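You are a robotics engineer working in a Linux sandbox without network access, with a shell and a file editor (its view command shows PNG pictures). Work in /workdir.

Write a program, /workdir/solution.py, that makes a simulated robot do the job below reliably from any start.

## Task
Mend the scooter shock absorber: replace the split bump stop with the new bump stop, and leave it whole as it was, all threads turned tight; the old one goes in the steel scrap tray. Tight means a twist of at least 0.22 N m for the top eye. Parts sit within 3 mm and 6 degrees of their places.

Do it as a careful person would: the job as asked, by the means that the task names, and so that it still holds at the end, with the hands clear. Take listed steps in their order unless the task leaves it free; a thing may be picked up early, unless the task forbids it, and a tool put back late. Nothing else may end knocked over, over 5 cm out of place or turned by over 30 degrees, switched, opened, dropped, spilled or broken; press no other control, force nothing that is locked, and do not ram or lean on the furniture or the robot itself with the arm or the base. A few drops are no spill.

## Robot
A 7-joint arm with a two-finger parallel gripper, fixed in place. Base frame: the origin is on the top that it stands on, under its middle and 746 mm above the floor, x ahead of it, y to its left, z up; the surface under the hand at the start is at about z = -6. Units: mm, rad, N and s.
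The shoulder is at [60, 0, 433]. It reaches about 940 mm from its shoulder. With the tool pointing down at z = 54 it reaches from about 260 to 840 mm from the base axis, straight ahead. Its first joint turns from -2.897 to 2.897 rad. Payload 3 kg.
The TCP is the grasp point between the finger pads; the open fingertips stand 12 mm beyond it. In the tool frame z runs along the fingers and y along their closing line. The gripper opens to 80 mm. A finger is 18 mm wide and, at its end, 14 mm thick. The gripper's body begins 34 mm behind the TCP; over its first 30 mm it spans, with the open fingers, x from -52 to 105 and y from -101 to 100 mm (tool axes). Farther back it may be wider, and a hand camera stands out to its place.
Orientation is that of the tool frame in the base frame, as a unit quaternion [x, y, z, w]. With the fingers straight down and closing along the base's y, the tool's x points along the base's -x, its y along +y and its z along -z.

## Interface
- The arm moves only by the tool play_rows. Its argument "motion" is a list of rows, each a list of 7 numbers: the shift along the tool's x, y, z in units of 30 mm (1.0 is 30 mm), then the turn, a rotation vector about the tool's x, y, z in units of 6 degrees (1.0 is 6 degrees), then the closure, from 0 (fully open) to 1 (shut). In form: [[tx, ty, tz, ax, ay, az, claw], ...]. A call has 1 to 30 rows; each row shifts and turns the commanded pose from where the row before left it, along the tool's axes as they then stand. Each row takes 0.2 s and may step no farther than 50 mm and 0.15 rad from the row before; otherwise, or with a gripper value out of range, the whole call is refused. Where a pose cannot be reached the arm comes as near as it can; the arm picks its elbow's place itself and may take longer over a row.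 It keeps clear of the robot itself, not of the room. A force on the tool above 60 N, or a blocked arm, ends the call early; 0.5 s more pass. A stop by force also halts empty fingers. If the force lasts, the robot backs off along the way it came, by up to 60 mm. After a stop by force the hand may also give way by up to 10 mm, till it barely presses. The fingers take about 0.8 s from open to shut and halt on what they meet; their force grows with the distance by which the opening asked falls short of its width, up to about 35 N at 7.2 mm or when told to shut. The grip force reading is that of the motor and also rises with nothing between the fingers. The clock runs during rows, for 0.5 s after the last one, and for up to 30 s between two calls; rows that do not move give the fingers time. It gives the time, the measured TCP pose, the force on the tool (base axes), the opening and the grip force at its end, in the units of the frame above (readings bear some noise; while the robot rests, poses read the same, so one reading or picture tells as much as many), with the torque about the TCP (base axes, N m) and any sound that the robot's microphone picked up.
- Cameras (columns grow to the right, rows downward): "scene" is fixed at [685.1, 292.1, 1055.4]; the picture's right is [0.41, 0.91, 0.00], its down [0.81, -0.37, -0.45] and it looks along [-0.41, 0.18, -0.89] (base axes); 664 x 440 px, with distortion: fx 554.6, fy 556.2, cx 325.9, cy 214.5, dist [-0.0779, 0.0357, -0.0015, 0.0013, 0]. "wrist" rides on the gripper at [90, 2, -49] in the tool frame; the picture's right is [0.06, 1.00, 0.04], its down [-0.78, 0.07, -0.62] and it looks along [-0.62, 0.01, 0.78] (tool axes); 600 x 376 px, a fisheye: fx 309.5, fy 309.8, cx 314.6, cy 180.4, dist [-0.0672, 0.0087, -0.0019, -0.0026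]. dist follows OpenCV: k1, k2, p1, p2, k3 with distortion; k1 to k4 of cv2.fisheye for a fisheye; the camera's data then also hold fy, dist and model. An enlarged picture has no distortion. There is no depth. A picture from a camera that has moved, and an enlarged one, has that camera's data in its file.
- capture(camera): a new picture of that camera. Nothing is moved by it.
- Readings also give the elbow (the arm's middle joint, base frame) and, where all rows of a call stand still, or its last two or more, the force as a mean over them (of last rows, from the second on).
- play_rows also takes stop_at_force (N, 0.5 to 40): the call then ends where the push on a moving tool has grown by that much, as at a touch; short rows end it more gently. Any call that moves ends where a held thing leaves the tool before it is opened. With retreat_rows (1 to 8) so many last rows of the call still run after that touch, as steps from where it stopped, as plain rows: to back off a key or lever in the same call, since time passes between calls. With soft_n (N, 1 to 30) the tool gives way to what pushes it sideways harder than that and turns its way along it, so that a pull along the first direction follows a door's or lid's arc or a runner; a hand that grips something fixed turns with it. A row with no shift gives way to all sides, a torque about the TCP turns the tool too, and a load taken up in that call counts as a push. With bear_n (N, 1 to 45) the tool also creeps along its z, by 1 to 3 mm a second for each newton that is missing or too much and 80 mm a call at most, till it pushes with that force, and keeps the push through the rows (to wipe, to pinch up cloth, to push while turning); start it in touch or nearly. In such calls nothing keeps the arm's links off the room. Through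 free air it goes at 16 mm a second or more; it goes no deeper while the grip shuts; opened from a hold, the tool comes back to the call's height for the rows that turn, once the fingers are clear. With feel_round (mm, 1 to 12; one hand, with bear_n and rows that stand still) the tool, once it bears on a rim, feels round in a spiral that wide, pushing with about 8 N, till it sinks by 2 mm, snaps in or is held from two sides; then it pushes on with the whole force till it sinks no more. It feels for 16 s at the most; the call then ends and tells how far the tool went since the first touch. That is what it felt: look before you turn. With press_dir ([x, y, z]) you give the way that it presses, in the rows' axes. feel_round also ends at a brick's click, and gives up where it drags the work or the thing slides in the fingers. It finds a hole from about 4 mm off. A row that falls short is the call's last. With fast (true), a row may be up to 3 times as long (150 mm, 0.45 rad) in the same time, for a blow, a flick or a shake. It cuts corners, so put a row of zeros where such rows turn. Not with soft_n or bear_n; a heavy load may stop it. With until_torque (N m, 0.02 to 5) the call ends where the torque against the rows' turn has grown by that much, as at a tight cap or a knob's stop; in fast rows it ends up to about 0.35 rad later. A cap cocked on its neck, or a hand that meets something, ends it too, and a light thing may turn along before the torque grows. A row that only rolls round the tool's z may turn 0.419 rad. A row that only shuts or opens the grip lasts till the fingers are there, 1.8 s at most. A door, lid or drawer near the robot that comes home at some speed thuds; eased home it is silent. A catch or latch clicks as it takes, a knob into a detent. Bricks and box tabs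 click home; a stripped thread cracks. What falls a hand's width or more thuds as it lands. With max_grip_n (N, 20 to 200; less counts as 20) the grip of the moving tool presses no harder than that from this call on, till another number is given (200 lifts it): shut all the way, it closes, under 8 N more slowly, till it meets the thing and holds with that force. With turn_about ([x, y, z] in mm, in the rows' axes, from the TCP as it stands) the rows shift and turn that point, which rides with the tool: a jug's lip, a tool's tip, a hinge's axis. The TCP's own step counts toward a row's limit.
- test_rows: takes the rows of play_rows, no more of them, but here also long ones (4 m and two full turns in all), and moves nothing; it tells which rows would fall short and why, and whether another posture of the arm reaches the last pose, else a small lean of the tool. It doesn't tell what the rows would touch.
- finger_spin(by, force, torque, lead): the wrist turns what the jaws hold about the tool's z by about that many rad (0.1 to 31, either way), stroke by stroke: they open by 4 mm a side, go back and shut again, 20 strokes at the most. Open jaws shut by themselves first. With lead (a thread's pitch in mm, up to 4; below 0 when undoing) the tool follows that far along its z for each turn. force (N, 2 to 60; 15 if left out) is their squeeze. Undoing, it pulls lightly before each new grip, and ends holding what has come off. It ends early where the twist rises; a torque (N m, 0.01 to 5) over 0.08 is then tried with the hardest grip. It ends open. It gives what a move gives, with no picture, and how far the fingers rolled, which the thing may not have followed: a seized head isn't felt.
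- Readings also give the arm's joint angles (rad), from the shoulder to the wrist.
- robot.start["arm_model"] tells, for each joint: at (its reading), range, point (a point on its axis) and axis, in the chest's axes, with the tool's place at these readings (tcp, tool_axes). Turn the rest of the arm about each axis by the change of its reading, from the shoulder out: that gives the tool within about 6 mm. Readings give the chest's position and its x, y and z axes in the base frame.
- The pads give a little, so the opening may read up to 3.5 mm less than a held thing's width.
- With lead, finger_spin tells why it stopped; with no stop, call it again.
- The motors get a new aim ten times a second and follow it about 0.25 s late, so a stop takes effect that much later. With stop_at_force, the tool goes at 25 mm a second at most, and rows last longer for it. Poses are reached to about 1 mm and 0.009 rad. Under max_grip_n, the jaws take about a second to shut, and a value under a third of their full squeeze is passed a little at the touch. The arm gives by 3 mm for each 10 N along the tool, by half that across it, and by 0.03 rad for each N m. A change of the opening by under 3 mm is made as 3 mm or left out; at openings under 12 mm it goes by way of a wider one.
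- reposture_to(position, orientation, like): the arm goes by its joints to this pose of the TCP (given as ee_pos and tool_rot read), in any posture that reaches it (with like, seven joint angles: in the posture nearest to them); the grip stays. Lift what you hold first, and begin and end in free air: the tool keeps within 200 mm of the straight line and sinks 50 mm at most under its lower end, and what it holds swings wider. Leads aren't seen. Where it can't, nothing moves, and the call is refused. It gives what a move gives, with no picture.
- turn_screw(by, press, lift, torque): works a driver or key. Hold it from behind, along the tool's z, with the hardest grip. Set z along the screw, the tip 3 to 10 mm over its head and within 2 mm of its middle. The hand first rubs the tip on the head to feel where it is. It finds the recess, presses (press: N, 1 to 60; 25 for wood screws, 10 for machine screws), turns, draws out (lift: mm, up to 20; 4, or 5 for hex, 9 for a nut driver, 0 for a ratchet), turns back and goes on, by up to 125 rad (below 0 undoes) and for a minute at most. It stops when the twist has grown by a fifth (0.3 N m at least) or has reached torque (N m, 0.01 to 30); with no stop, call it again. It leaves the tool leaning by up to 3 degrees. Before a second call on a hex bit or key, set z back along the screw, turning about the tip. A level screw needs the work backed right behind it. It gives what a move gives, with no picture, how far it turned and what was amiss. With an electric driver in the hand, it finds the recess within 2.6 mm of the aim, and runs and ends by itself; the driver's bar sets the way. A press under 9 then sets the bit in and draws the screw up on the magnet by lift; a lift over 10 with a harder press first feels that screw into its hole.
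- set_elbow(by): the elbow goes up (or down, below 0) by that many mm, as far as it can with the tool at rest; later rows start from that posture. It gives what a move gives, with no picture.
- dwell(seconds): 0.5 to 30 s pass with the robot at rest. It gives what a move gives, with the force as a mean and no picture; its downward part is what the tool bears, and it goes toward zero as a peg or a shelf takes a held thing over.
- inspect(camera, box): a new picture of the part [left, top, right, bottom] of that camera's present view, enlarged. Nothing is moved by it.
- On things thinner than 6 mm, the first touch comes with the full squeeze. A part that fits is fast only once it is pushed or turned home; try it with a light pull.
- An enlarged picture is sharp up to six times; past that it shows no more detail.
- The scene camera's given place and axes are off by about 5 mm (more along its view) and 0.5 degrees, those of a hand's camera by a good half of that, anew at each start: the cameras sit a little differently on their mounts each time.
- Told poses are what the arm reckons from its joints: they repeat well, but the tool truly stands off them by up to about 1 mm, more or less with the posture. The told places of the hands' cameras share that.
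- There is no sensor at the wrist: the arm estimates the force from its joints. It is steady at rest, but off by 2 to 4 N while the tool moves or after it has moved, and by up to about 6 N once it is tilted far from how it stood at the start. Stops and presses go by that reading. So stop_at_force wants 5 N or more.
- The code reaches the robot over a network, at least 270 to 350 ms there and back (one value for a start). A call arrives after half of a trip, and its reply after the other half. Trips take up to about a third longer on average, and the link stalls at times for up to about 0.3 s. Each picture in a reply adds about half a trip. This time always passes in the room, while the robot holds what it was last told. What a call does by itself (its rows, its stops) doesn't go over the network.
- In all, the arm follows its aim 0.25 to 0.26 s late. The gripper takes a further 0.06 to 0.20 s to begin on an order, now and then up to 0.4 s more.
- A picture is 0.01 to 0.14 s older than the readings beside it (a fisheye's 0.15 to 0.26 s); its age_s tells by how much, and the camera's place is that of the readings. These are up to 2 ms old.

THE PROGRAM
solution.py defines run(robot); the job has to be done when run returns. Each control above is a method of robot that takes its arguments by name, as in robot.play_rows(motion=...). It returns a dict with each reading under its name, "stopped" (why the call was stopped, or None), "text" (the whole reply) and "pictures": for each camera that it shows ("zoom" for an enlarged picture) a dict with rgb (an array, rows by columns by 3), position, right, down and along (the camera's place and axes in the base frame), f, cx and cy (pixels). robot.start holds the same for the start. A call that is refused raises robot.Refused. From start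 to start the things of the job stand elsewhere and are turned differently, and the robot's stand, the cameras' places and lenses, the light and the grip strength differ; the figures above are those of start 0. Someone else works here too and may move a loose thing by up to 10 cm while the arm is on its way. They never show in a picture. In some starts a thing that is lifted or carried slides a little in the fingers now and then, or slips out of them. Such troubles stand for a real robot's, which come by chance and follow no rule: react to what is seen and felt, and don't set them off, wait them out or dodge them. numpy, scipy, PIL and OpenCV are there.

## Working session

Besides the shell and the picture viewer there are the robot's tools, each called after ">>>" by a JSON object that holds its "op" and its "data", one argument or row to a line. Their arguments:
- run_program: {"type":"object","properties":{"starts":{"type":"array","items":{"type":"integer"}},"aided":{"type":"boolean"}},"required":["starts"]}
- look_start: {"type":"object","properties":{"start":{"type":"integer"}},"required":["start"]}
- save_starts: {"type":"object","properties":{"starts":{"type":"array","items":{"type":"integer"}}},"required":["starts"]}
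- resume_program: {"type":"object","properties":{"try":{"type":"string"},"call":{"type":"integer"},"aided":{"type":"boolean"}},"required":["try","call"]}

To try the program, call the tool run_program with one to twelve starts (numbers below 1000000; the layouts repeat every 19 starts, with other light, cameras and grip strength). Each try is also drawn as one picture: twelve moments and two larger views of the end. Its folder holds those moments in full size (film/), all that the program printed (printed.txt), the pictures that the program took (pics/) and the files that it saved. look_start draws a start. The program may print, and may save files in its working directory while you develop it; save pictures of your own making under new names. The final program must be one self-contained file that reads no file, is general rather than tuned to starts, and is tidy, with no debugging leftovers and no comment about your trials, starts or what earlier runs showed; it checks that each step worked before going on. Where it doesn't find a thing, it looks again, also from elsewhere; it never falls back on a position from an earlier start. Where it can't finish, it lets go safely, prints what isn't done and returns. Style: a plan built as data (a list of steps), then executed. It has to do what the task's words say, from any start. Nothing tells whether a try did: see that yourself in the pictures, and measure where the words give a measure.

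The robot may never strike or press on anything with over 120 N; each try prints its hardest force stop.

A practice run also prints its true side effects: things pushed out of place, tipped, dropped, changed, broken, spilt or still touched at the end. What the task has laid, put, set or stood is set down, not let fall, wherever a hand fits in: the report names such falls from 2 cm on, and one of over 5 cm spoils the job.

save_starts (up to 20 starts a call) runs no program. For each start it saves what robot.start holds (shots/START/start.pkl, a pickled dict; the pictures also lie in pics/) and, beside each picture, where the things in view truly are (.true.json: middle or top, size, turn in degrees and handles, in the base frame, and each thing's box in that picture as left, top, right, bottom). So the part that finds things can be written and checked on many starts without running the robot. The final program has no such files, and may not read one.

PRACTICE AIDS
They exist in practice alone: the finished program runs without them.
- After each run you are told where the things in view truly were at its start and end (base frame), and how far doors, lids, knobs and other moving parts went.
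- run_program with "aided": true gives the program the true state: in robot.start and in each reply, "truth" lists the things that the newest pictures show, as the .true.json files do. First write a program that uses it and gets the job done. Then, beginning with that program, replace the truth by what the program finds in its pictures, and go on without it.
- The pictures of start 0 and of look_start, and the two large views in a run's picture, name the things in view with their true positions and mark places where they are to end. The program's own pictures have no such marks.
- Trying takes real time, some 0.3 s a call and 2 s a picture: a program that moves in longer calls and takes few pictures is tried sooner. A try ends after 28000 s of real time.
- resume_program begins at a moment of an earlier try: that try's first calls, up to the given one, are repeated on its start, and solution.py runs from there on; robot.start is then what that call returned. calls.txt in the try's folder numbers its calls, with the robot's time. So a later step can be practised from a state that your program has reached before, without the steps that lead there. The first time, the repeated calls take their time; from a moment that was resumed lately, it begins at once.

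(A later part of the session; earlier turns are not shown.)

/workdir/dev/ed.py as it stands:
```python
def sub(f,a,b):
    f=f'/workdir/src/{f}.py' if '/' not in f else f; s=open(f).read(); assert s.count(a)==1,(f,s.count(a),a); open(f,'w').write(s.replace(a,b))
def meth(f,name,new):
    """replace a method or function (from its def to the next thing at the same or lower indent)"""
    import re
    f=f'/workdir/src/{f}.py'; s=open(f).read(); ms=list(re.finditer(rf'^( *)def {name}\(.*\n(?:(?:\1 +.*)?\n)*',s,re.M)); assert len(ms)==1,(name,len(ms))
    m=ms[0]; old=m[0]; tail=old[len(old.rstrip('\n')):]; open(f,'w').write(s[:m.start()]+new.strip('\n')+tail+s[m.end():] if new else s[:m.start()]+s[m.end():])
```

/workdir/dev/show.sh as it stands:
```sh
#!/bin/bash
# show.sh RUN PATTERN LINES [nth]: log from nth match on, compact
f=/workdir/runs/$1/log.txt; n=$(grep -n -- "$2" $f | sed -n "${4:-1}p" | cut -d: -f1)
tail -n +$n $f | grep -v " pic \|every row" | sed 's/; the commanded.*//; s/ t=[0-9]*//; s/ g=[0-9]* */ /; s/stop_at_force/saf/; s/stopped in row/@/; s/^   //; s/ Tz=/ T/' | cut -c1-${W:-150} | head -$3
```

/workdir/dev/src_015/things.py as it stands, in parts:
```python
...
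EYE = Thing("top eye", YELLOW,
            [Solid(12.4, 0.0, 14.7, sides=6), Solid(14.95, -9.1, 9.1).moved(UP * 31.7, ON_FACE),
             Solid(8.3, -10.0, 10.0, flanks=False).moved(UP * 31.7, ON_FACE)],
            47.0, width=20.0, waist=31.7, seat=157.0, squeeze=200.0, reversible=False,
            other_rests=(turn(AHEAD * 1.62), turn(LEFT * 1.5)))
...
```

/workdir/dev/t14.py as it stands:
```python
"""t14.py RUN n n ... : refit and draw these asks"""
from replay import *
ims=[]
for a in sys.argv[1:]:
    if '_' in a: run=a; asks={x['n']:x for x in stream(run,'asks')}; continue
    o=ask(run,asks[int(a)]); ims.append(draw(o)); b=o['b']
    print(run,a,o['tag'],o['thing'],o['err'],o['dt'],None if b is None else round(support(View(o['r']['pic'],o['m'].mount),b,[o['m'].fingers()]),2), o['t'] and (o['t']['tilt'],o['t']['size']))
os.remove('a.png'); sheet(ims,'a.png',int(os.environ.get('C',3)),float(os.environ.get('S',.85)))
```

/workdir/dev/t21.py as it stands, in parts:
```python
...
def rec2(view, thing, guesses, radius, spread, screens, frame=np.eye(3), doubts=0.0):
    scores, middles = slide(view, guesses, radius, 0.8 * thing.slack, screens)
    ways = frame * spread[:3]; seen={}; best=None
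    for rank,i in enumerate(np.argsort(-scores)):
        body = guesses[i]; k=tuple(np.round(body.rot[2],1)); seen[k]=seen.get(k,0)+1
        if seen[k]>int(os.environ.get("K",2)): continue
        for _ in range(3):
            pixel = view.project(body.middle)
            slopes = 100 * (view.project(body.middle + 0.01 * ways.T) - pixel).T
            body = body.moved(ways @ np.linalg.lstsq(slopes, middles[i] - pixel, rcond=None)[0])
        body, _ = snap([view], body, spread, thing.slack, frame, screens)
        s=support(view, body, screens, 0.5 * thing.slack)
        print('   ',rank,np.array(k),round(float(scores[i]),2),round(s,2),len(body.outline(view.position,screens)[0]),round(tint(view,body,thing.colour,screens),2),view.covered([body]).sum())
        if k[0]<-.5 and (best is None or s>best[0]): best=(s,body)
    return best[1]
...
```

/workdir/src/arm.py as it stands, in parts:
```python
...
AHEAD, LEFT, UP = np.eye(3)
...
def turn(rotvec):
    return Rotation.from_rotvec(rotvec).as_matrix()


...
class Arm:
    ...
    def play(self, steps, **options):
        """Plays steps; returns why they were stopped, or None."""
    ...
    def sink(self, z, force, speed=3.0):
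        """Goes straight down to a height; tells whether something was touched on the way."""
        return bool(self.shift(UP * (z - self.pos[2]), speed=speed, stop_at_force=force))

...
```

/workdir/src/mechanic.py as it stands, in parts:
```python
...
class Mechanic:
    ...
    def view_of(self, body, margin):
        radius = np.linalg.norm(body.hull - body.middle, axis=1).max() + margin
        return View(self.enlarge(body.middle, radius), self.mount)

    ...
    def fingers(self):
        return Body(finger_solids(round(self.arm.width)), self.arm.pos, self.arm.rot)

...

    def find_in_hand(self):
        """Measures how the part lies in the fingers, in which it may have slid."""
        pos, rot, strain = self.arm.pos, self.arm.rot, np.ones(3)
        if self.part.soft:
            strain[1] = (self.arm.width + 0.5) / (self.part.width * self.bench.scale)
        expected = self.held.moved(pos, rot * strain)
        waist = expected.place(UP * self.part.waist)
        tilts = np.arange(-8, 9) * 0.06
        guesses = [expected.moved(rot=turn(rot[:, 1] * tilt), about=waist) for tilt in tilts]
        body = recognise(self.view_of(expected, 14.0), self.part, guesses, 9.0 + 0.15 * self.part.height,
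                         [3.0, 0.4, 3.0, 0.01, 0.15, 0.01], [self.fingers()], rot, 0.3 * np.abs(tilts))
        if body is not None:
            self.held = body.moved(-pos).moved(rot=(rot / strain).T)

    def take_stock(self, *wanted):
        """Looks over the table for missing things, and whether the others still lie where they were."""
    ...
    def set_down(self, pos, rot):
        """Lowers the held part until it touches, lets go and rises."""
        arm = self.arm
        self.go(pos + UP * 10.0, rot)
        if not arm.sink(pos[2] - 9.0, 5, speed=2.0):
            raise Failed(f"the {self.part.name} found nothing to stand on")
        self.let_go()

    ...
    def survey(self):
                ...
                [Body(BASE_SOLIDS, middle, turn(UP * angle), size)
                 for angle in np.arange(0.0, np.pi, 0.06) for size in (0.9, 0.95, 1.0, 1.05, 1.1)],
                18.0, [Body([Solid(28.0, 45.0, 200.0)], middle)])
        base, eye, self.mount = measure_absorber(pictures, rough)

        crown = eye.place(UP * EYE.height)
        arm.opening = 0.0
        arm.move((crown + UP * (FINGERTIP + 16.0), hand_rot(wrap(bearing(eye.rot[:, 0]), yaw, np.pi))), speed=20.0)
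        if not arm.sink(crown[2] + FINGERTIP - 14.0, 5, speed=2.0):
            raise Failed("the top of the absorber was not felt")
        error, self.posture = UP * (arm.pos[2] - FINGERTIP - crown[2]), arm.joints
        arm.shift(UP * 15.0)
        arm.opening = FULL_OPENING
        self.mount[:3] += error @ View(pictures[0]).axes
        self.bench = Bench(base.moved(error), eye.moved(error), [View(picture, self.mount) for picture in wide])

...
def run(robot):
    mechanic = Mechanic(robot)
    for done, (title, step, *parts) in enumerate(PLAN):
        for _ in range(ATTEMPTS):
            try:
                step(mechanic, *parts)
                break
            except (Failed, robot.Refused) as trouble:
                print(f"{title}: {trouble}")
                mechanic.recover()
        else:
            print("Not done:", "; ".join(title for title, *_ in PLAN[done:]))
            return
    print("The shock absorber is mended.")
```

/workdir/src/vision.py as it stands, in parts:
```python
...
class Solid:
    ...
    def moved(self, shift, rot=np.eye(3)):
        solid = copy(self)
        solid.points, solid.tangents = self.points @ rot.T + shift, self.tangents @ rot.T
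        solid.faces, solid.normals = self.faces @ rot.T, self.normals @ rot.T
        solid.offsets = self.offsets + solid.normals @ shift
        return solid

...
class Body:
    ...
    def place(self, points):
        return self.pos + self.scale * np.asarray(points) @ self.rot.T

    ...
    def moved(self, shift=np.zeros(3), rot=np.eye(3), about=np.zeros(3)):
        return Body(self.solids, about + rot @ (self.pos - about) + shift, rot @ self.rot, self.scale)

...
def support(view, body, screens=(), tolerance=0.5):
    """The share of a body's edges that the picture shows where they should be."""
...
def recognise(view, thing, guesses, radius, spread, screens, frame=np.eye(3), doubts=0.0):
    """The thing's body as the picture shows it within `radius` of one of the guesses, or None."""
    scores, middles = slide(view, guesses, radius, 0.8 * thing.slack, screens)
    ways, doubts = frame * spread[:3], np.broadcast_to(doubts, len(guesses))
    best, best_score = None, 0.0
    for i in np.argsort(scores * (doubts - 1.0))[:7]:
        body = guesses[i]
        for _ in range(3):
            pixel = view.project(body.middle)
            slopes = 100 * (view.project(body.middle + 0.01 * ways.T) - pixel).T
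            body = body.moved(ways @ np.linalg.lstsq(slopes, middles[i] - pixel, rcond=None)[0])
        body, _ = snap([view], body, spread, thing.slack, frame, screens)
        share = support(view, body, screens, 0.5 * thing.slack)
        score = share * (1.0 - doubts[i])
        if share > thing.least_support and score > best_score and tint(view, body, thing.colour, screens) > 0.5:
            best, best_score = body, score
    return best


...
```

```bash
cd /workdir; W=135 dev/show.sh 016_start19 "STEP fit the coil" 78 | tail -n +12 | sed 's/press_dir=\S*//' | grep -v "saf=10"
```

```text
337 [1] max_grip_n=30.0 p=[333.4,205.3,66.8] y=-143.0 tl=0.2 F=[-1.9,-0.6,3.2] T0.03 w=45.5 
# > lift
338 [4] saf=25 p=[333.3,205.5,81.6] y=-142.9 tl=0.2 F=[-0.8,1.4,1.0] T-0.05 w=44.6 
# > put_on_rod
339 [30] p=[219.1,371.8,273.4] y=-113.0 tl=0.1 F=[-0.8,-2.1,0.5] T-0.1 w=44.6 
# CHOSE [218.2,371.4,137.9] twist 0.26 lean 0.0 open 61 room 78 
341 [7] p=[219.3,372.0,268.8] y=-98.1 tl=0.3 F=[-0.7,2.0,0.7] T-0.04 w=44.6 
# HAND[0.0,0.0,0.0]0.0 coil spring err [0.3,-1.0,13.4] yaw 46.5 tilt 0.2 None true [219,373,221] yaw 57 tilt 0
343 [3] p=[219.3,372.0,266.6] y=-97.7 tl=0.2 F=[0.2,-1.7,0.8] T-0.05 w=44.6 
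347 [30] saf=8 p=[218.0,371.8,161.8] y=-98.2 tl=0.2 F=[-0.2,0.5,1.9] T0.04 w=44.6 
348 [9] saf=8 p=[218.3,371.9,153.7] y=-98.1 tl=0.3 F=[0.8,-1.1,0.4] T0.0 w=44.6 @ 5: touch
349 [3] bear_n=8 feel_round=3  p=[218.1,369.3,151.4] y=-98.9 tl
350 [6] saf=8 p=[217.7,368.6,151.1] y=-98.8 tl=0.4 F=[0.6,-1.6,2.3] T-0.04 w=44.5 @ 2: touch
351 [3] bear_n=8 feel_round=3  p=[218.0,372.6,151.3] y=-101.0 t
352 [6] saf=8 p=[218.2,372.4,151.3] y=-100.1 tl=0.7 F=[-2.7,-0.7,2.6] T0.01 w=43.7 @ 3: touch
353 [3] bear_n=8 feel_round=3  p=[217.9,368.3,151.1] y=-101.
354 [12] p=[218.3,372.0,266.7] y=-99.0 tl=0.3 F=[-0.3,-2.0,-0.9] T0.01 w=43.7 
# HAND[0.0,0.0,0.0]0.0 coil spring err [-0.6,-1.0,11.3] yaw 45.6 tilt 0.1 None true [219,373,221] yaw 65 tilt 0
356 [3] p=[218.4,371.7,264.2] y=-99.0 tl=0.3 F=[0.5,-0.3,2.1] T-0.05 w=43.7 
360 [30] saf=8 p=[218.0,371.2,162.9] y=-98.0 tl=0.3 F=[-2.6,-0.9,0.4] T-0.01 w=43.7 
361 [9] saf=8 p=[218.0,372.4,151.3] y=-98.0 tl=0.2 F=[-1.1,-0.6,1.1] T-0.04 w=43.7 @ 6: touch
362 [3] bear_n=8 feel_round=3  p=[215.1,367.8,151.9] y=-98.4
363 [6] saf=8 p=[215.2,368.6,151.6] y=-98.4 tl=0.8 F=[1.2,-1.8,1.8] T-0.02 w=43.7 @ 3: touch
364 [3] bear_n=8 feel_round=3  p=[217.3,372.0,151.3] y=-98.0 tl
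365 [6] saf=8 p=[217.1,371.1,151.3] y=-98.8 tl=0.3 F=[-1.7,0.6,3.0] T0.06 w=43.7 @ 3: touch
366 [3] bear_n=8 feel_round=3  p=[221.4,370.2,151.4] y=-99.2
367 [12] p=[218.0,372.0,268.1] y=-98.3 tl=0.2 F=[0.2,0.6,0.2] T-0.1 w=43.7 
# HAND[-15.0,0.6,7.9]26.8 coil spring err [-1.0,-3.6,-0.5] yaw 43.2 tilt 26.8 (0.57, 0.69) true [218,373,222] yaw 67 tilt 0
369 [20] p=[222.4,395.2,272.5] y=-98.2 tl=27.0 F=[-0.2,-1.8,0.5] T-0.04 w=43.7 
373 [30] saf=8 p=[222.2,394.4,253.5] y=-98.2 tl=27.0 F=[-0.9,-1.4,-0.4] T-0.1 w=43.7 @ 4: touch
374 [3] bear_n=8 feel_round=3  p=[222.5,397.7,218.2] y=-97.9 
375 [26] saf=8 p=[222.9,398.4,212.0] y=-97.9 tl=26.0 F=[-1.6,-1.0,0.2] T0.06 w=43.7 @ 4: touch
376 [3] bear_n=8 feel_round=3  p=[222.1,394.4,202.7] y=-99.2 tl
377 [21] saf=8 p=[222.1,394.3,202.7] y=-99.2 tl=26.3 F=[-1.5,-0.3,-0.3] T-0.12 w=43.7 @ 3: touch
378 [3] bear_n=8 feel_round=3  p=[221.4,385.8,180.6] y=-100.1
# FAILED in put_on_rod the coil spring does not go onto the rod
# STEPFAIL fit the coil spring the coil spring does not go onto the rod
# > recover
# > lift
379 [18] saf=25 p=[222.1,385.0,261.8] y=-100.0 tl=25.7 F=[0.2,-0.3,-1.7] T-0.3 w=43.7 
# > park
# CHOSE [351.2,219.6,77.4] twist 0.14 lean 0.47 open 64 room 41 
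381 [30] p=[351.4,219.2,290.4] y=-134.9 tl=27.0 F=[-0.3,-1.3,-0.7] T-0.06 w=43.7 
382 [13] p=[350.9,218.3,102.8] y=-134.9 tl=26.8 F=[-0.4,-0.1,-1.2] T-0.03 w=43.7 
# HAND[0.0,0.0,0.0]0.0 coil spring err [-9.1,-7.7,5.4] yaw 9.6 tilt 0.5 None true [343,210,57] yaw 30 tilt 14
384 [7] p=[351.3,217.9,83.4] y=-134.9 tl=26.8 F=[-0.2,0.2,0.2] T0.04 w=43.7 
385 [11] saf=5 p=[351.2,217.9,83.0] y=-134.9 tl=26.8 F=[-1.7,0.4,-1.6] T0.14 w=43.7 @ 2: touch
# > let_go
386 [1] p=[351.2,218.1,82.9] y=-134.9 tl=26.8 F=[-1.2,-0.6,2.0] T0.05 w=59.8 
387 [4] p=[351.7,218.3,105.9] y=-134.9 tl=26.8 F=[-0.4,-1.2,0.9] T-0.11 w=59.8 
388 [6] p=[335.2,201.0,126.9] y=-134.9 tl=26.8 F=[-0.3,-1.6,0.1] T-0.01 w=59.8 
# TABLE coil spring err [-0.1,0.1,-0.3] yaw -1.0 tilt 0.0 (1.0, 0.63) true [333,199,33] yaw 31 tilt 0
390 [1] p=[335.2,201.0,126.8] y=-134.9 tl=26.8 F=[-0.3,-1.5,0.1] T-0.01 w=59.8 
391 [9] p=[334.3,200.5,269.3] y=-134.9 tl=26.8 F=[-1.3,0.7,1.2] T0.03 w=59.8 
# STEP fit the coil spring call 391 free_run 27.81101392615134
# > take coil spring
# CHOSE [332.9,199.1,67.0] twist -0.0 lean 0.0 open 65 room 41 
393 [15] p=[333.2,198.3,117.2] y=-143.9 tl=0.3 F=[-0.9,-0.1,2.5] T-0.11 w=65.9 
```

```bash
cd /workdir/dev && export OMP_NUM_THREADS=1 OPENBLAS_NUM_THREADS=1; python3 - <<'E'
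from ed import *
meth('mechanic','find_in_hand','''
    def find_in_hand(self):
        """Measures how the part lies in the fingers, in which it may have tilted or slid down."""
        pos, rot, strain = self.arm.pos, self.arm.rot, np.ones(3)
        if self.part.soft:
            strain[1] = (self.arm.width + 0.5) / (self.part.width * self.bench.scale)
        expected = self.held.moved(pos, rot * strain)
        tilts, sags = np.array(list(product(np.arange(-8, 9) * 0.06, (0.0, 4.0, 8.0, 12.0, 16.0)))).T
        guesses = [expected.moved(-UP * sag, turn(rot[:, 1] * tilt), expected.place(UP * self.part.waist))
                   for tilt, sag in zip(tilts, sags)]
        body = recognise(self.view_of(expected, 14.0), self.part, guesses, 6.0 + 0.12 * self.part.height,
                         [3.0, 0.4, 3.0, 0.01, 0.15, 0.01], [self.fingers()], rot, 0.3 * np.abs(tilts) + 0.002 * sags)
        if body is not None:
            self.held = body.moved(-pos).moved(rot=(rot / strain).T)
''')
sub('vision','''    best, best_score = None, 0.0
''','''    best, best_score = None, thing.least_support
''')
sub('vision','''        share = support(view, body, screens, 0.5 * thing.slack)
        score = share * (1.0 - doubts[i])
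        if share > thing.least_support and score > best_score and tint''','''        score = support(view, body, screens, 0.5 * thing.slack) * (1.0 - doubts[i])
        if score > best_score and tint''')
sub('mechanic','''            for _ in range(3):
                arm.sink(end, 8)
                if arm.pos[2] < end + (11.0 if part is EYE else 5.5):
                    return
                arm.play([arm.STILL] * 3, bear_n=8, feel_round=3, press_dir=(-arm.aim_rot[2]).tolist())
''','''            for _ in range(6):
                start = arm.pos[2]
                arm.sink(end, 8, speed=1.0 if part is EYE else 3.0)
                if arm.pos[2] < end + (11.0 if part is EYE else 5.5):
                    return
                if arm.pos[2] > start - 3.0:
                    arm.play([arm.STILL] * 3, bear_n=8, feel_round=3, press_dir=(-arm.aim_rot[2]).tolist())
''')
sub('mechanic','if not arm.sink(pos[2] - 9.0, 5, speed=2.0):','if not arm.sink(pos[2] - 16.0, 5, speed=1.0):')
sub('mechanic','FINGERTIP - 14.0, 5, speed=2.0)','FINGERTIP - 14.0, 5, speed=1.1)')
E
python3 t6.py 014,015,016 HAND | cut -c1-170
```

```text
BAD 014_start13 335 HAND top eye [ 0.2 -0.9 -0.3] 8.200021819210741 ([321.0, 456.0, 195.0], 10)
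BAD 015_start14 293 HAND dust sleeve [ 2.3 -0.9  4.5] 1.284155443430071 ([240.0, 496.0, 235.0], 1)
BAD 015_start17 355 HAND new bump stop [-0.3  2.  -3.6] 0.9418762976708437 ([363.0, 333.0, 205.0], 1)
BAD 015_start17 367 HAND new bump stop [-0.2  2.3 -3.9] 0.20443053744413164 ([362.0, 331.0, 204.0], 0)
BAD 015_start4 397 HAND steel stop ring None None None
BAD 015_start5 301 HAND split bump stop None None ([487.0, 122.0, 29.0], 80)
BAD 016_start19 383 HAND coil spring None None ([343.0, 210.0, 57.0], 14)
BAD 016_start19 484 HAND top eye None None ([364.0, 352.0, 43.0], 107)
BAD 016_start31 256 HAND dust sleeve None None ([450.0, 204.0, 53.0], 0)
HAND coil spring 52 mean [0.  0.  0.5 0.3] max [1.7 1.2 1.4 0.5]
HAND dust sleeve 52 mean [ 0.3 -0.   0.3  0.3] max [1.6 1.  1.2 1.1]
HAND new bump stop 48 mean [-0.3  0.5 -0.2  0.4] max [2.  2.9 2.7 0.9]
HAND split bump stop 7 mean [-0.1  0.6 -0.4  0.7] max [0.4 4.1 1.9 2.4]
HAND steel stop ring 53 mean [ 0.3 -0.   0.2  0.5] max [1.6 1.1 1.5 2.1]
HAND top eye 49 mean [ 0.1  0.  -0.2  0.6] max [2.  1.7 2.7 3.7]
HAND top plate 53 mean [-0.9  0.   0.6  1.4] max [2.2 2.1 2.5 2.4]
```

```bash
cd /workdir/dev && export OMP_NUM_THREADS=1 OPENBLAS_NUM_THREADS=1; C=3 S=0.7 python3 t14.py 014_start13 335 015_start14 293 015_start4 397 016_start19 383 484 016_start31 256; cd ..; W=140 dev/show.sh 016_start19 "STEP screw the top" 50 2 | grep -v "saf=10\|TABLE [^t]"
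```

```text
014_start13 335 HAND top eye [ 0.2 -0.9 -0.3] 8.200021819210741 0.96 (10, [28.0, 22.0, 44.0])
015_start14 293 HAND dust sleeve [ 2.3 -0.9  4.5] 1.284155443430071 0.87 (1, [34.0, 34.0, 73.0])
015_start4 397 HAND steel stop ring None None 0.99 None
016_start19 383 HAND coil spring None None None (14, [46.0, 46.0, 79.0])
016_start19 484 HAND top eye None None None (107, [31.0, 25.0, 48.0])
016_start31 256 HAND dust sleeve None None None (0, [31.0, 31.0, 65.0])
# STEP screw the top eye on tight call 455 free_run 27.81101392615134
456 [10] p=[217.8,371.8,236.0] y=-113.0 tl=0.2 F=[-1.4,-0.7,1.7] T0.03 w=45.4 
# ROD top eye NONE true [215,246,8] yaw 136 tilt 86
# > take_stock top eye
458 [14] p=[276.1,509.9,400.0] y=-113.3 tl=28.8 F=[-1.8,0.3,-0.4] T0.0 w=45.4 
# TABLE top eye err [-0.5,-0.2,0.1] yaw 136.5 tilt 85.9 (0.81, 0.88) true [215,246,8] yaw 136 tilt 86
# > take top eye
463 test_rows [30] would fall short: row 26, 27, 28, 29, 30 (row 26: joint 4 at its end (1 is at the shoulder); short by 28.0 mm and 0.0 rad
# CHOSE [215.1,243.6,10.5] twist -1.5 lean 0.5 open 50 room 11 ASKEW
465 [30] p=[215.6,244.9,98.1] y=151.9 tl=28.6 F=[-2.5,0.1,3.0] T0.14 w=50.2 
466 [3] p=[215.4,244.0,69.5] y=151.8 tl=28.5 F=[-1.1,-2.2,-0.6] T0.07 w=50.2 
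# TABLE top eye err [-0.6,0.7,-0.2] yaw 135.5 tilt 85.9 (0.87, 0.96) true [215,246,8] yaw 136 tilt 86
468 test_rows [29] would fall short: row 26, 27, 28, 29 (row 26: the arm would meet the robot's body; short by 7.0 mm and 0.0 rad; another p
# CHOSE [215.0,244.5,10.6] twist -1.52 lean 0.7 open 50 room 16 ASKEW
470 [7] p=[214.1,244.6,47.7] y=150.7 tl=39.8 F=[-1.9,1.6,2.0] T0.24 w=50.2 
475 [1] max_grip_n=200.0 p=[214.8,244.5,10.8] y=150.7 tl=39.9 F=[-2.1,0.6,1.9] T0.15 w=20.7 
# > lift
476 [4] saf=25 p=[214.8,244.5,25.1] y=150.7 tl=39.9 F=[-3.0,0.1,-0.6] T-0.11 w=20.7 
# > park False
477 test_rows [26] would fall short: row 26 (row 26: joint 1, 2 at its end (1 is at the shoulder); short by 7.0 mm and 0.0 rad; another post
# CHOSE [403.3,418.1,15.5] twist -0.1 lean 0.7 open 41 room 50 ASKEW
479 [30] p=[335.5,365.4,221.7] y=-160.0 tl=0.1 F=[-1.2,-0.7,-0.1] T-0.11 w=20.7 
480 [27] p=[404.1,417.7,222.1] y=-134.8 tl=18.0 F=[-1.4,-0.1,-0.1] T0.02 w=20.7 out of reach,approached as far as the arm can: row 10 (row 1
# FAILED in park the hand was held up on its way: out of reach
# STEPFAIL screw the top eye on tight the hand was held up on its way: out of reach
# > recover
# > lift
481 [4] saf=25 p=[403.5,417.8,237.3] y=-134.9 tl=18.0 F=[-2.8,0.7,0.4] T0.05 w=20.7 
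# > park
# CHOSE [362.6,349.6,19.8] twist -0.07 lean 0.31 open 41 room 39 ASKEW
483 [29] p=[361.8,350.6,44.6] y=-135.4 tl=18.0 F=[-2.6,-1.4,1.4] T-0.04 w=20.7 
# HAND[0.0,0.0,0.0]0.0 top eye err [-3.5,-0.4,-1.7] yaw 48.3 tilt 107.0 None true [364,352,43] yaw 45 tilt 107
485 [4] p=[361.7,350.7,25.9] y=-135.4 tl=18.0 F=[-2.0,0.3,2.4] T0.03 w=20.7 
486 [11] saf=5 p=[361.6,351.1,12.7] y=-135.4 tl=18.0 F=[-2.7,-1.1,2.1] T-0.08 w=20.7 @ 10: touch
# > let_go
487 [1] p=[361.6,351.1,12.6] y=-135.4 tl=18.0 F=[-2.7,-0.9,1.6] T-0.08 w=36.7 
488 [5] p=[361.9,350.8,51.8] y=-135.4 tl=18.0 F=[-1.1,-0.3,2.1] T-0.11 w=36.7 
489 [6] p=[360.6,354.6,72.9] y=-135.4 tl=18.0 F=[0.6,-1.2,2.0] T0.07 w=36.7 
# TABLE top eye err [-0.2,-0.6,0.4] yaw -135.0 tilt 85.9 (0.82, 0.98) true [373,362,8] yaw -136 tilt 86
491 [1] p=[360.7,354.5,72.9] y=-135.4 tl=18.0 F=[0.6,-1.1,2.0] T0.08 w=44.6 
492 [11] p=[360.3,354.0,270.2] y=-135.5 tl=18.0 F=[-1.3,0.2,0.7] T-0.01 w=44.6 
# STEP screw the top eye on tight call 492 free_run 27.81101392615134
# > take top eye
# CHOSE [366.9,355.4,9.0] twist 3.07 lean 0.0 open 46 room 25 
```

View /workdir/dev/a.png

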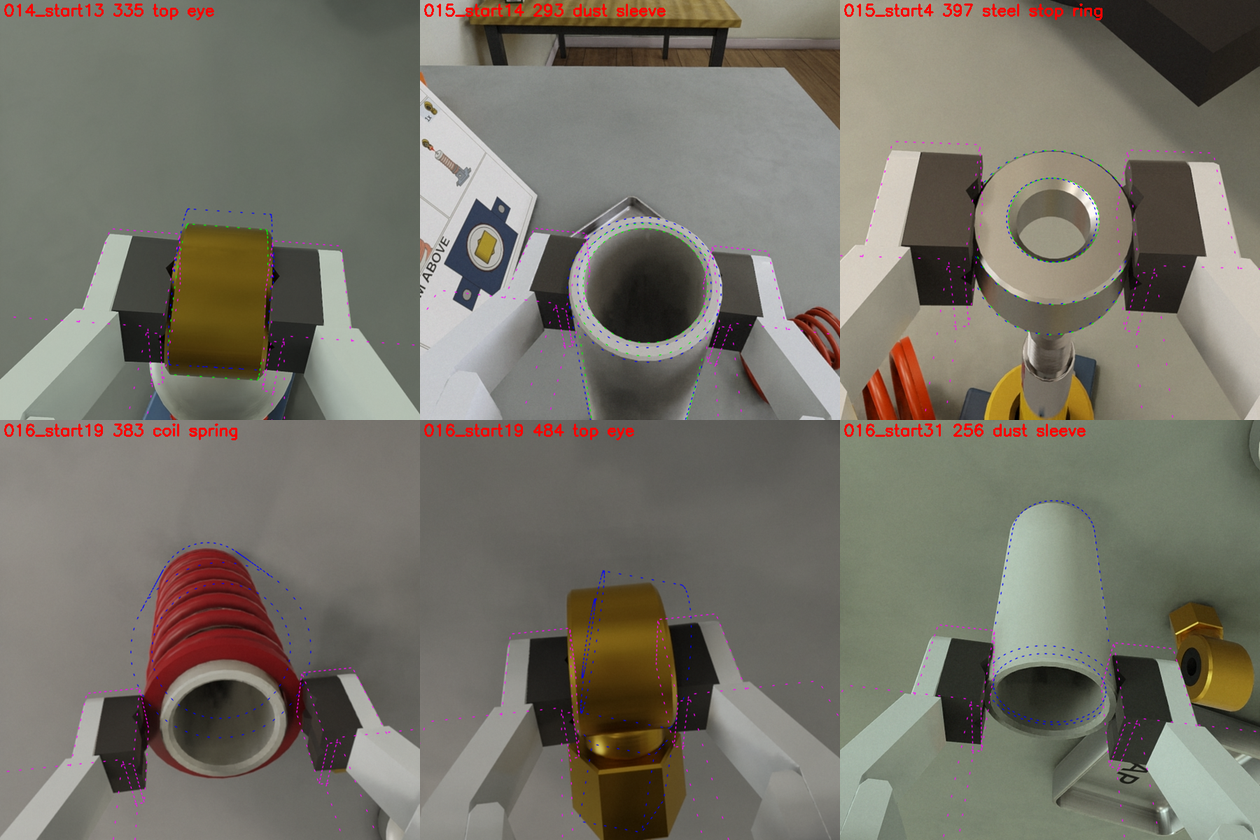

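```bash
cd /workdir/dev && export OMP_NUM_THREADS=1 OPENBLAS_NUM_THREADS=1; sed -i 's/if k\[0\]<-.5 and (best is None or s>best\[0\])/if best is None or s>best[0]/' t21.py; K=3 python3 t21.py 016_start31 256 | head -9; grep "^256 pic" -A1 ../runs/016_start31/log.txt | cut -c1-150; grep "^480 \|^477 " ../runs/016_start19/log.txt | cut -c1-400; grep -h "out of reach" ../runs/01[456]*/log.txt | grep -v "#" | sed 's/ t=.*out of reach,approached as far as the arm can//' | cut -c1-200
```

```text
016_start31 256
    0 [-0. -0.  1.] 0.48 0.58 123 1.0 47103
    1 [-0.1 -0.1  1. ] 0.4 0.6 125 1.0 46581
    2 [-0. -0.  1.] 0.39 0.33 128 1.0 41905
    3 [-0. -0.  1.] 0.39 0.47 123 1.0 46122
    6 [-0.1 -0.1  1. ] 0.38 0.57 123 1.0 48318
    9 [-0.1 -0.1  1. ] 0.36 0.51 125 1.0 48719
    11 [-0.2 -0.2  1. ] 0.34 0.44 124 1.0 46865
    12 [-0.2 -0.2  1. ] 0.33 0.53 127 1.0 47113
256 pic wrist zoom
   # HAND[0.0,0.0,0.0]0.0 dust sleeve err [0.6,1.9,-2.8] yaw 15.4 tilt 0.4 None true [450,204,53] yaw 15 tilt 0
477 test_rows [26] would fall short: row 26 (row 26: joint 1, 2 at its end (1 is at the shoulder); short by 7.0 mm and 0.0 rad; another posture of the arm reaches the last pose)
480 [27] t=1022 p=[404.1,417.7,222.1] y=-134.8 tl=18.0 F=[-1.4,-0.1,-0.1] Tz=0.02 w=20.7 g=52 out of reach,approached as far as the arm can: row 10 (row 10: joint 1 at its end (1 is at the shoulder); short by 1.0 mm and 0.105 rad)
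203 [19]: row 6 (row 6: the arm is stretched; short by 10.0 mm and 0.017 rad)
214 [20]: row 1 (row 1: the arm is stretched; short by 26.0 mm and 0.052 rad)
226 [18]: row 1 (row 1: the arm is stretched; short by 26.0 mm and 0.035 rad)
98 [5]: row 1 (row 1: the arm would meet the robot's body; short by 20.0 mm and 0.0 rad)
267 [11] stop_at_force=5: row 8 (row 8: the arm is stretched; short by 3.0 mm and 0.0 rad) | stopped in row 8: touch
480 [27]: row 10 (row 10: joint 1 at its end (1 is at the shoulder); short by 1.0 mm and 0.105 rad)
303 [30]: row 19 (row 19: joint 5,6 at its end (1 is at the shoulder); short by 0.0 mm and 0.105 rad)
304 [4] stop_at_force=25: row 2 (row 2: joint 5,6 at its end (1 is at the shoulder); short by 4.0 mm and 0.017 rad)
305 [3] stop_at_force=25: row 2 (row 2: joint 5,6 at its end (1 is at the shoulder); short by 6.0 mm and 0.0 rad)
67 [6]: row 1 (row 1: the arm would meet the robot's body; short by 11.0 mm and 0.105 rad)
69 [7]: row 1 (row 1: the arm would meet the robot's body; short by 27.0 mm and 0.087 rad)
71 [14]: row 4 (row 4: the arm would meet the robot's body; short by 8.0 mm and 0.087 rad)
73 [22]: row 2 (row 2: the arm would meet the robot's body; short by 5.0 mm and 0.14 rad)
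75 [30]: row 3 (row 3: the arm would meet the robot's body; short by 3.0 mm and 0.14 rad)
77 [19]: row 1 (row 1: the arm would meet the robot's body; short by 0.0 mm and 0.105 rad)
79 [8]: row 1 (row 1: the arm would meet the robot's body; short by 18.0 mm and 0.07 rad)
246 [21]: row 10 (row 10: the arm is stretched; short by 27.0 mm and 0.035 rad)
```

```bash
cd /workdir; W=170 dev/show.sh 016_start21 "STEP fit the coil" 400 | grep -v "saf=10" | sed 's/would fall short.*(row [0-9]*: //; s/(1 is at the shoulder)//' | awk '/test_rows/{n++; if(n%12!=1) next} {print}' | head -48; echo; W=400 dev/show.sh 016_start28 "STEP fit the dust" 12; python3 dev/v.py 016_start28 $(grep -B1 "TABLE dust sleeve err" runs/016_start28/log.txt | grep pic | head -1 | cut -d' ' -f1); cat dev/v.py
```

```text
# STEP fit the coil spring call 289 free_run 23.839370943367015
# > take coil spring
# CHOSE [230.0,323.5,14.0] twist 0.21 lean -0.4 open 49 room 4 
291 [14] p=[235.8,345.1,120.6] y=-105.5 tl=22.5 F=[3.2,1.6,2.5] T0.06 w=49.3 
# TABLE coil spring err [-0.5,0.1,0.1] yaw 74.4 tilt 90.0 (0.93, 0.85) true [236,346,14] yaw -15 tilt 90
293 test_rows [5] joint 6 at its end ; short by 22.0 mm and 0.0 rad; another posture of the arm reaches 
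# CHOSE [229.3,323.7,14.1] twist 3.35 lean 0.5 open 49 room 3 
295 [30] p=[229.5,326.1,200.4] y=50.9 tl=0.3 F=[2.2,0.9,1.9] T-0.27 w=49.3 
296 [18] p=[228.4,321.6,58.7] y=74.3 tl=28.5 F=[2.6,0.6,1.3] T0.04 w=49.3 
301 [1] max_grip_n=30.0 p=[229.6,323.6,14.0] y=74.3 tl=28.5 F=[1.9,0.3,1.2] T0.18 w=42.2 
# > lift
302 [4] saf=25 p=[229.8,323.4,29.0] y=74.3 tl=28.5 F=[1.7,0.0,-0.7] T-0.04 w=42.2 
# > put_on_rod
303 [30] p=[229.3,324.9,262.8] y=74.2 tl=6.0 F=[1.1,0.1,0.0] T-0.22 w=42.2 out of reach,approached as far as the arm can: row 19 (row 19: joint 5,6 at its end (1 is at th
# FAILED in put_on_rod the hand was held up on its way: out of reach
# STEPFAIL fit the coil spring the hand was held up on its way: out of reach
# > recover
# > lift
304 [4] saf=25 p=[229.4,325.5,268.6] y=74.8 tl=6.5 F=[1.8,0.6,0.0] T-0.14 w=42.2 out of reach,approached as far as the arm can: row 2 (row 2: joint 5,6 at its end (1 is a
305 [3] saf=25 p=[228.4,324.1,271.8] y=74.3 tl=6.9 F=[1.9,0.2,0.4] T-0.06 w=42.2 out of reach,approached as far as the arm can: row 2 (row 2: joint 5,6 at its end (1 is a
306 [3] saf=25 p=[229.2,324.7,275.7] y=74.2 tl=7.3 F=[1.8,-0.5,1.1] T-0.19 w=42.2 
# > park
318 test_rows [25] joint 5, 6 at its end ; short by 2.0 mm and 0.122 rad; another posture of the arm reaches
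330 test_rows [30] joint 5, 6 
342 test_rows [28] joint 5, 6 at its e
354 test_rows [25] joint 5, 6 at its end ; short by 2.0 mm and 0.122 rad; another post
366 test_rows [18] joint 5, 6 at its end ; short by 2.0 mm and 0.122 rad; another posture of
# FAILED in choose the hand has no room or no reach there
367 [30] saf=6 p=[229.6,324.3,157.0] y=74.3 tl=6.7 F=[2.4,0.2,0.3] T-0.08 w=42.2 
368 [30] saf=6 p=[230.4,324.5,35.7] y=74.4 tl=7.0 F=[-0.1,1.5,0.8] T-0.04 w=42.2 
369 [12] saf=6 p=[230.5,323.5,33.9] y=74.3 tl=7.0 F=[0.0,0.7,0.0] T-0.06 w=42.2 @ 2: touch
# > let_go
370 [1] p=[230.5,323.7,34.1] y=74.3 tl=7.0 F=[0.0,0.7,1.0] T-0.07 w=58.2 
371 [6] p=[230.9,324.1,82.6] y=74.3 tl=7.0 F=[0.8,-0.1,1.3] T-0.22 w=58.2 
372 [1] p=[230.9,324.1,82.5] y=74.3 tl=7.0 F=[0.8,-0.1,1.5] T-0.23 w=58.2 
373 [11] p=[230.5,323.7,270.0] y=74.6 tl=7.0 F=[1.6,1.8,0.3] T0.0 w=58.2 
# STEP fit the coil spring call 373 free_run 23.839370943367015
# > take coil spring
385 test_rows [12] joint 5, 6 at its end ; short by 0.0 mm and 0.122 rad; another posture of th
# FAILED in choose the hand has no room or no reach there
# STEPFAIL fit the coil spring the hand has no room or no reach there
# > recover
396 [1] p=[230.5,323.8,270.0] y=74.6 tl=6.8 F=[1.7,1.9,0.0] T-0.01 w=58.2 
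397 [1] p=[230.5,323.8,270.0] y=74.6 tl=6.8 F=[1.7,1.9,0.1] T-0.01 w=58.2 
# STEP fit the coil spring call 397 free_run 23.839370943367015
# > take coil spring
399 test_rows [26] joint 5, 6 at its end ; short by 0.0 
411 test_rows [8] joint 3, 6 at its end ; short by 16.0 mm and 0.0 rad; another posture of the arm reaches the last 

# STEP fit the dust sleeve call 275 free_run 28.091664924476785
# > take dust sleeve
# FAILED in choose the hand has no room or no reach there
# STEPFAIL fit the dust sleeve the hand has no room or no reach there
# > recover
276 [1] p=[104.2,429.6,210.7] y=-95.9 tl=0.2 F=[-0.5,2.0,0.0] T-0.04 w=44.5 
277 [4] p=[104.8,429.5,269.6] y=-95.9 tl=0.2 F=[-1.0,-0.3,-0.7] T-0.2 w=44.5 
# STEP fit the dust sleeve call 277 free_run 28.091664924476785
# > take dust sleeve
# FAILED in choose the hand has no room or no reach there
# STEPFAIL fit the dust sleeve the hand has no room or no reach there
# > recover
"""v.py RUN n n n [RUN n ...] : show recorded pictures"""
from data import *
ims=[]
for a in sys.argv[1:]:
    if '_' in a: run=a
    else: im=rec(run,int(a))['pic']['rgb'].copy(); cv2.putText(im,f'{run} {a}',(5,20),0,.6,(255,0,0),2); ims.append(im)
if os.path.exists('/workdir/dev/a.png'): os.remove('/workdir/dev/a.png')
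sheet(ims,'/workdir/dev/a.png',int(os.environ.get('C',4)),float(os.environ.get('S',.7)))
```

View /workdir/runs/016_start28/film.png

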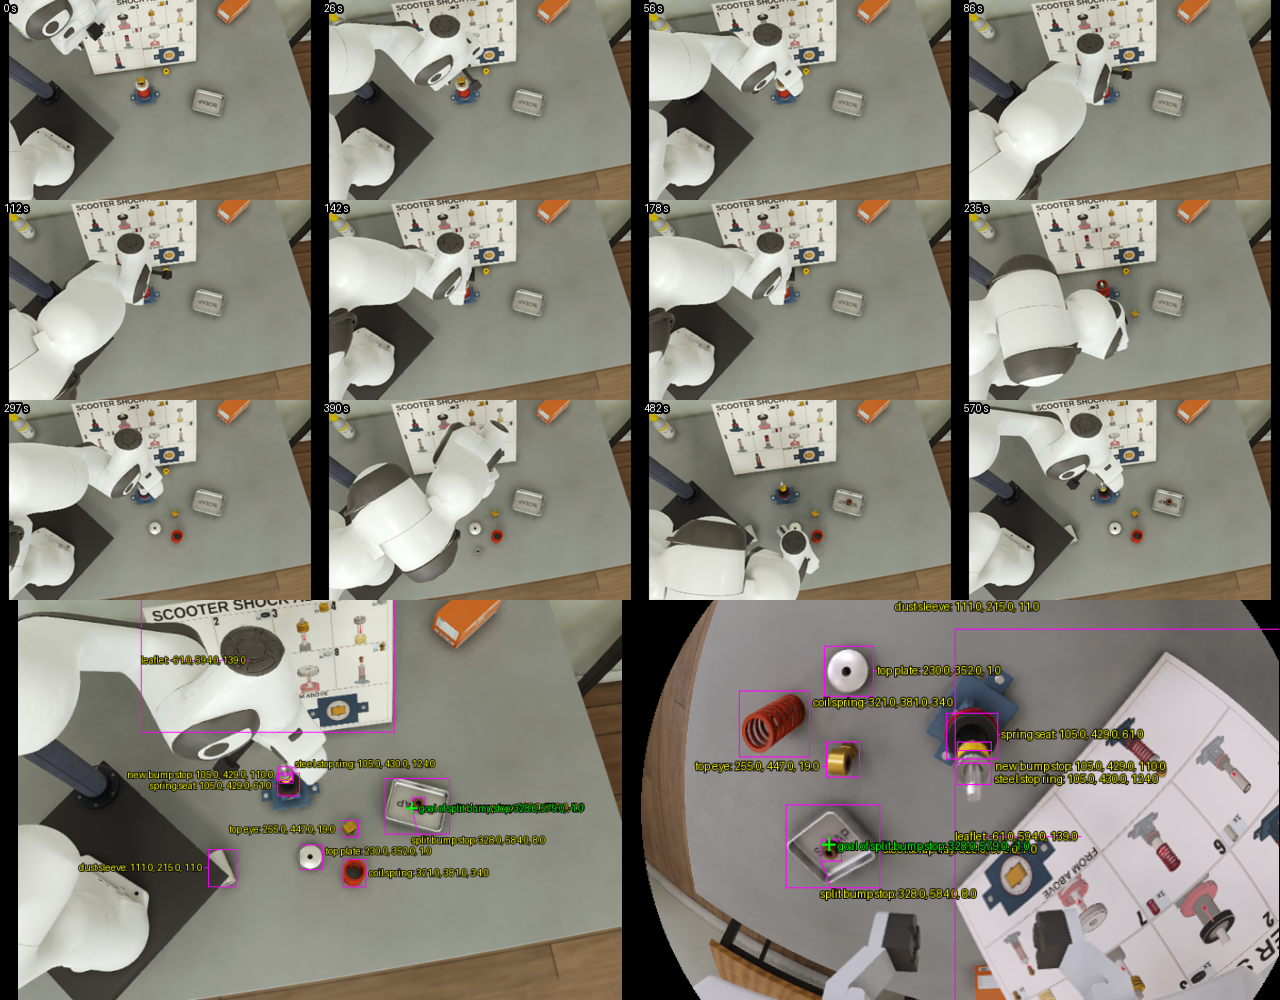

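```bash
cd /workdir; W=150 dev/show.sh 016_start24 "> lift" 14; cd dev; C=2 S=0.8 python3 v.py 016_start24 $(grep -B1 "ROD top eye NONE" ../runs/016_start24/log.txt | grep pic | head -1 | cut -d' ' -f1) $(grep -B1 "ROD.* top eye err" ../runs/016_start24/log.txt | grep pic | head -1 | cut -d' ' -f1)
```

```text
# > lift
81 [5] saf=25 p=[304.5,276.8,202.3] y=3.6 tl=0.3 F=[0.4,1.2,-1.4] T-0.08 w=20.0 
# DROP eye back
82 [1] p=[304.4,277.0,202.3] y=3.6 tl=0.4 F=[0.6,0.9,-1.0] T-0.08 w=40.0 
# STEPFAIL unscrew the top eye (dev back)
# > recover
83 [1] p=[304.4,276.9,202.3] y=3.6 tl=0.4 F=[0.3,1.1,-1.0] T-0.09 w=44.8 
84 [5] p=[303.5,276.6,270.1] y=3.6 tl=0.4 F=[0.5,0.6,-1.2] T-0.25 w=44.8 
# STEP unscrew the top eye call 84 free_run 18.211836512816312
85 [22] p=[303.8,276.7,223.6] y=-131.3 tl=0.0 F=[0.2,-0.2,0.8] T0.08 w=44.8 
86 [8] p=[303.7,276.2,400.0] y=-131.3 tl=0.0 F=[0.2,-0.1,0.0] T-0.1 w=44.8 
87 reposture_toposition=[303.3235795817015,276.68076759094424,400.00000000000074] like=[0.124,-0.007,0.73,2.824,0.01,0.321,0.152] orientation=[-0.4121
88 [8] p=[303.2,277.0,224.1] y=-131.5 tl=0.1 F=[-0.2,-0.5,0.4] T0.11 w=44.8 
# ROD top eye NONE true [310,277,175] yaw 172 tilt 19
```

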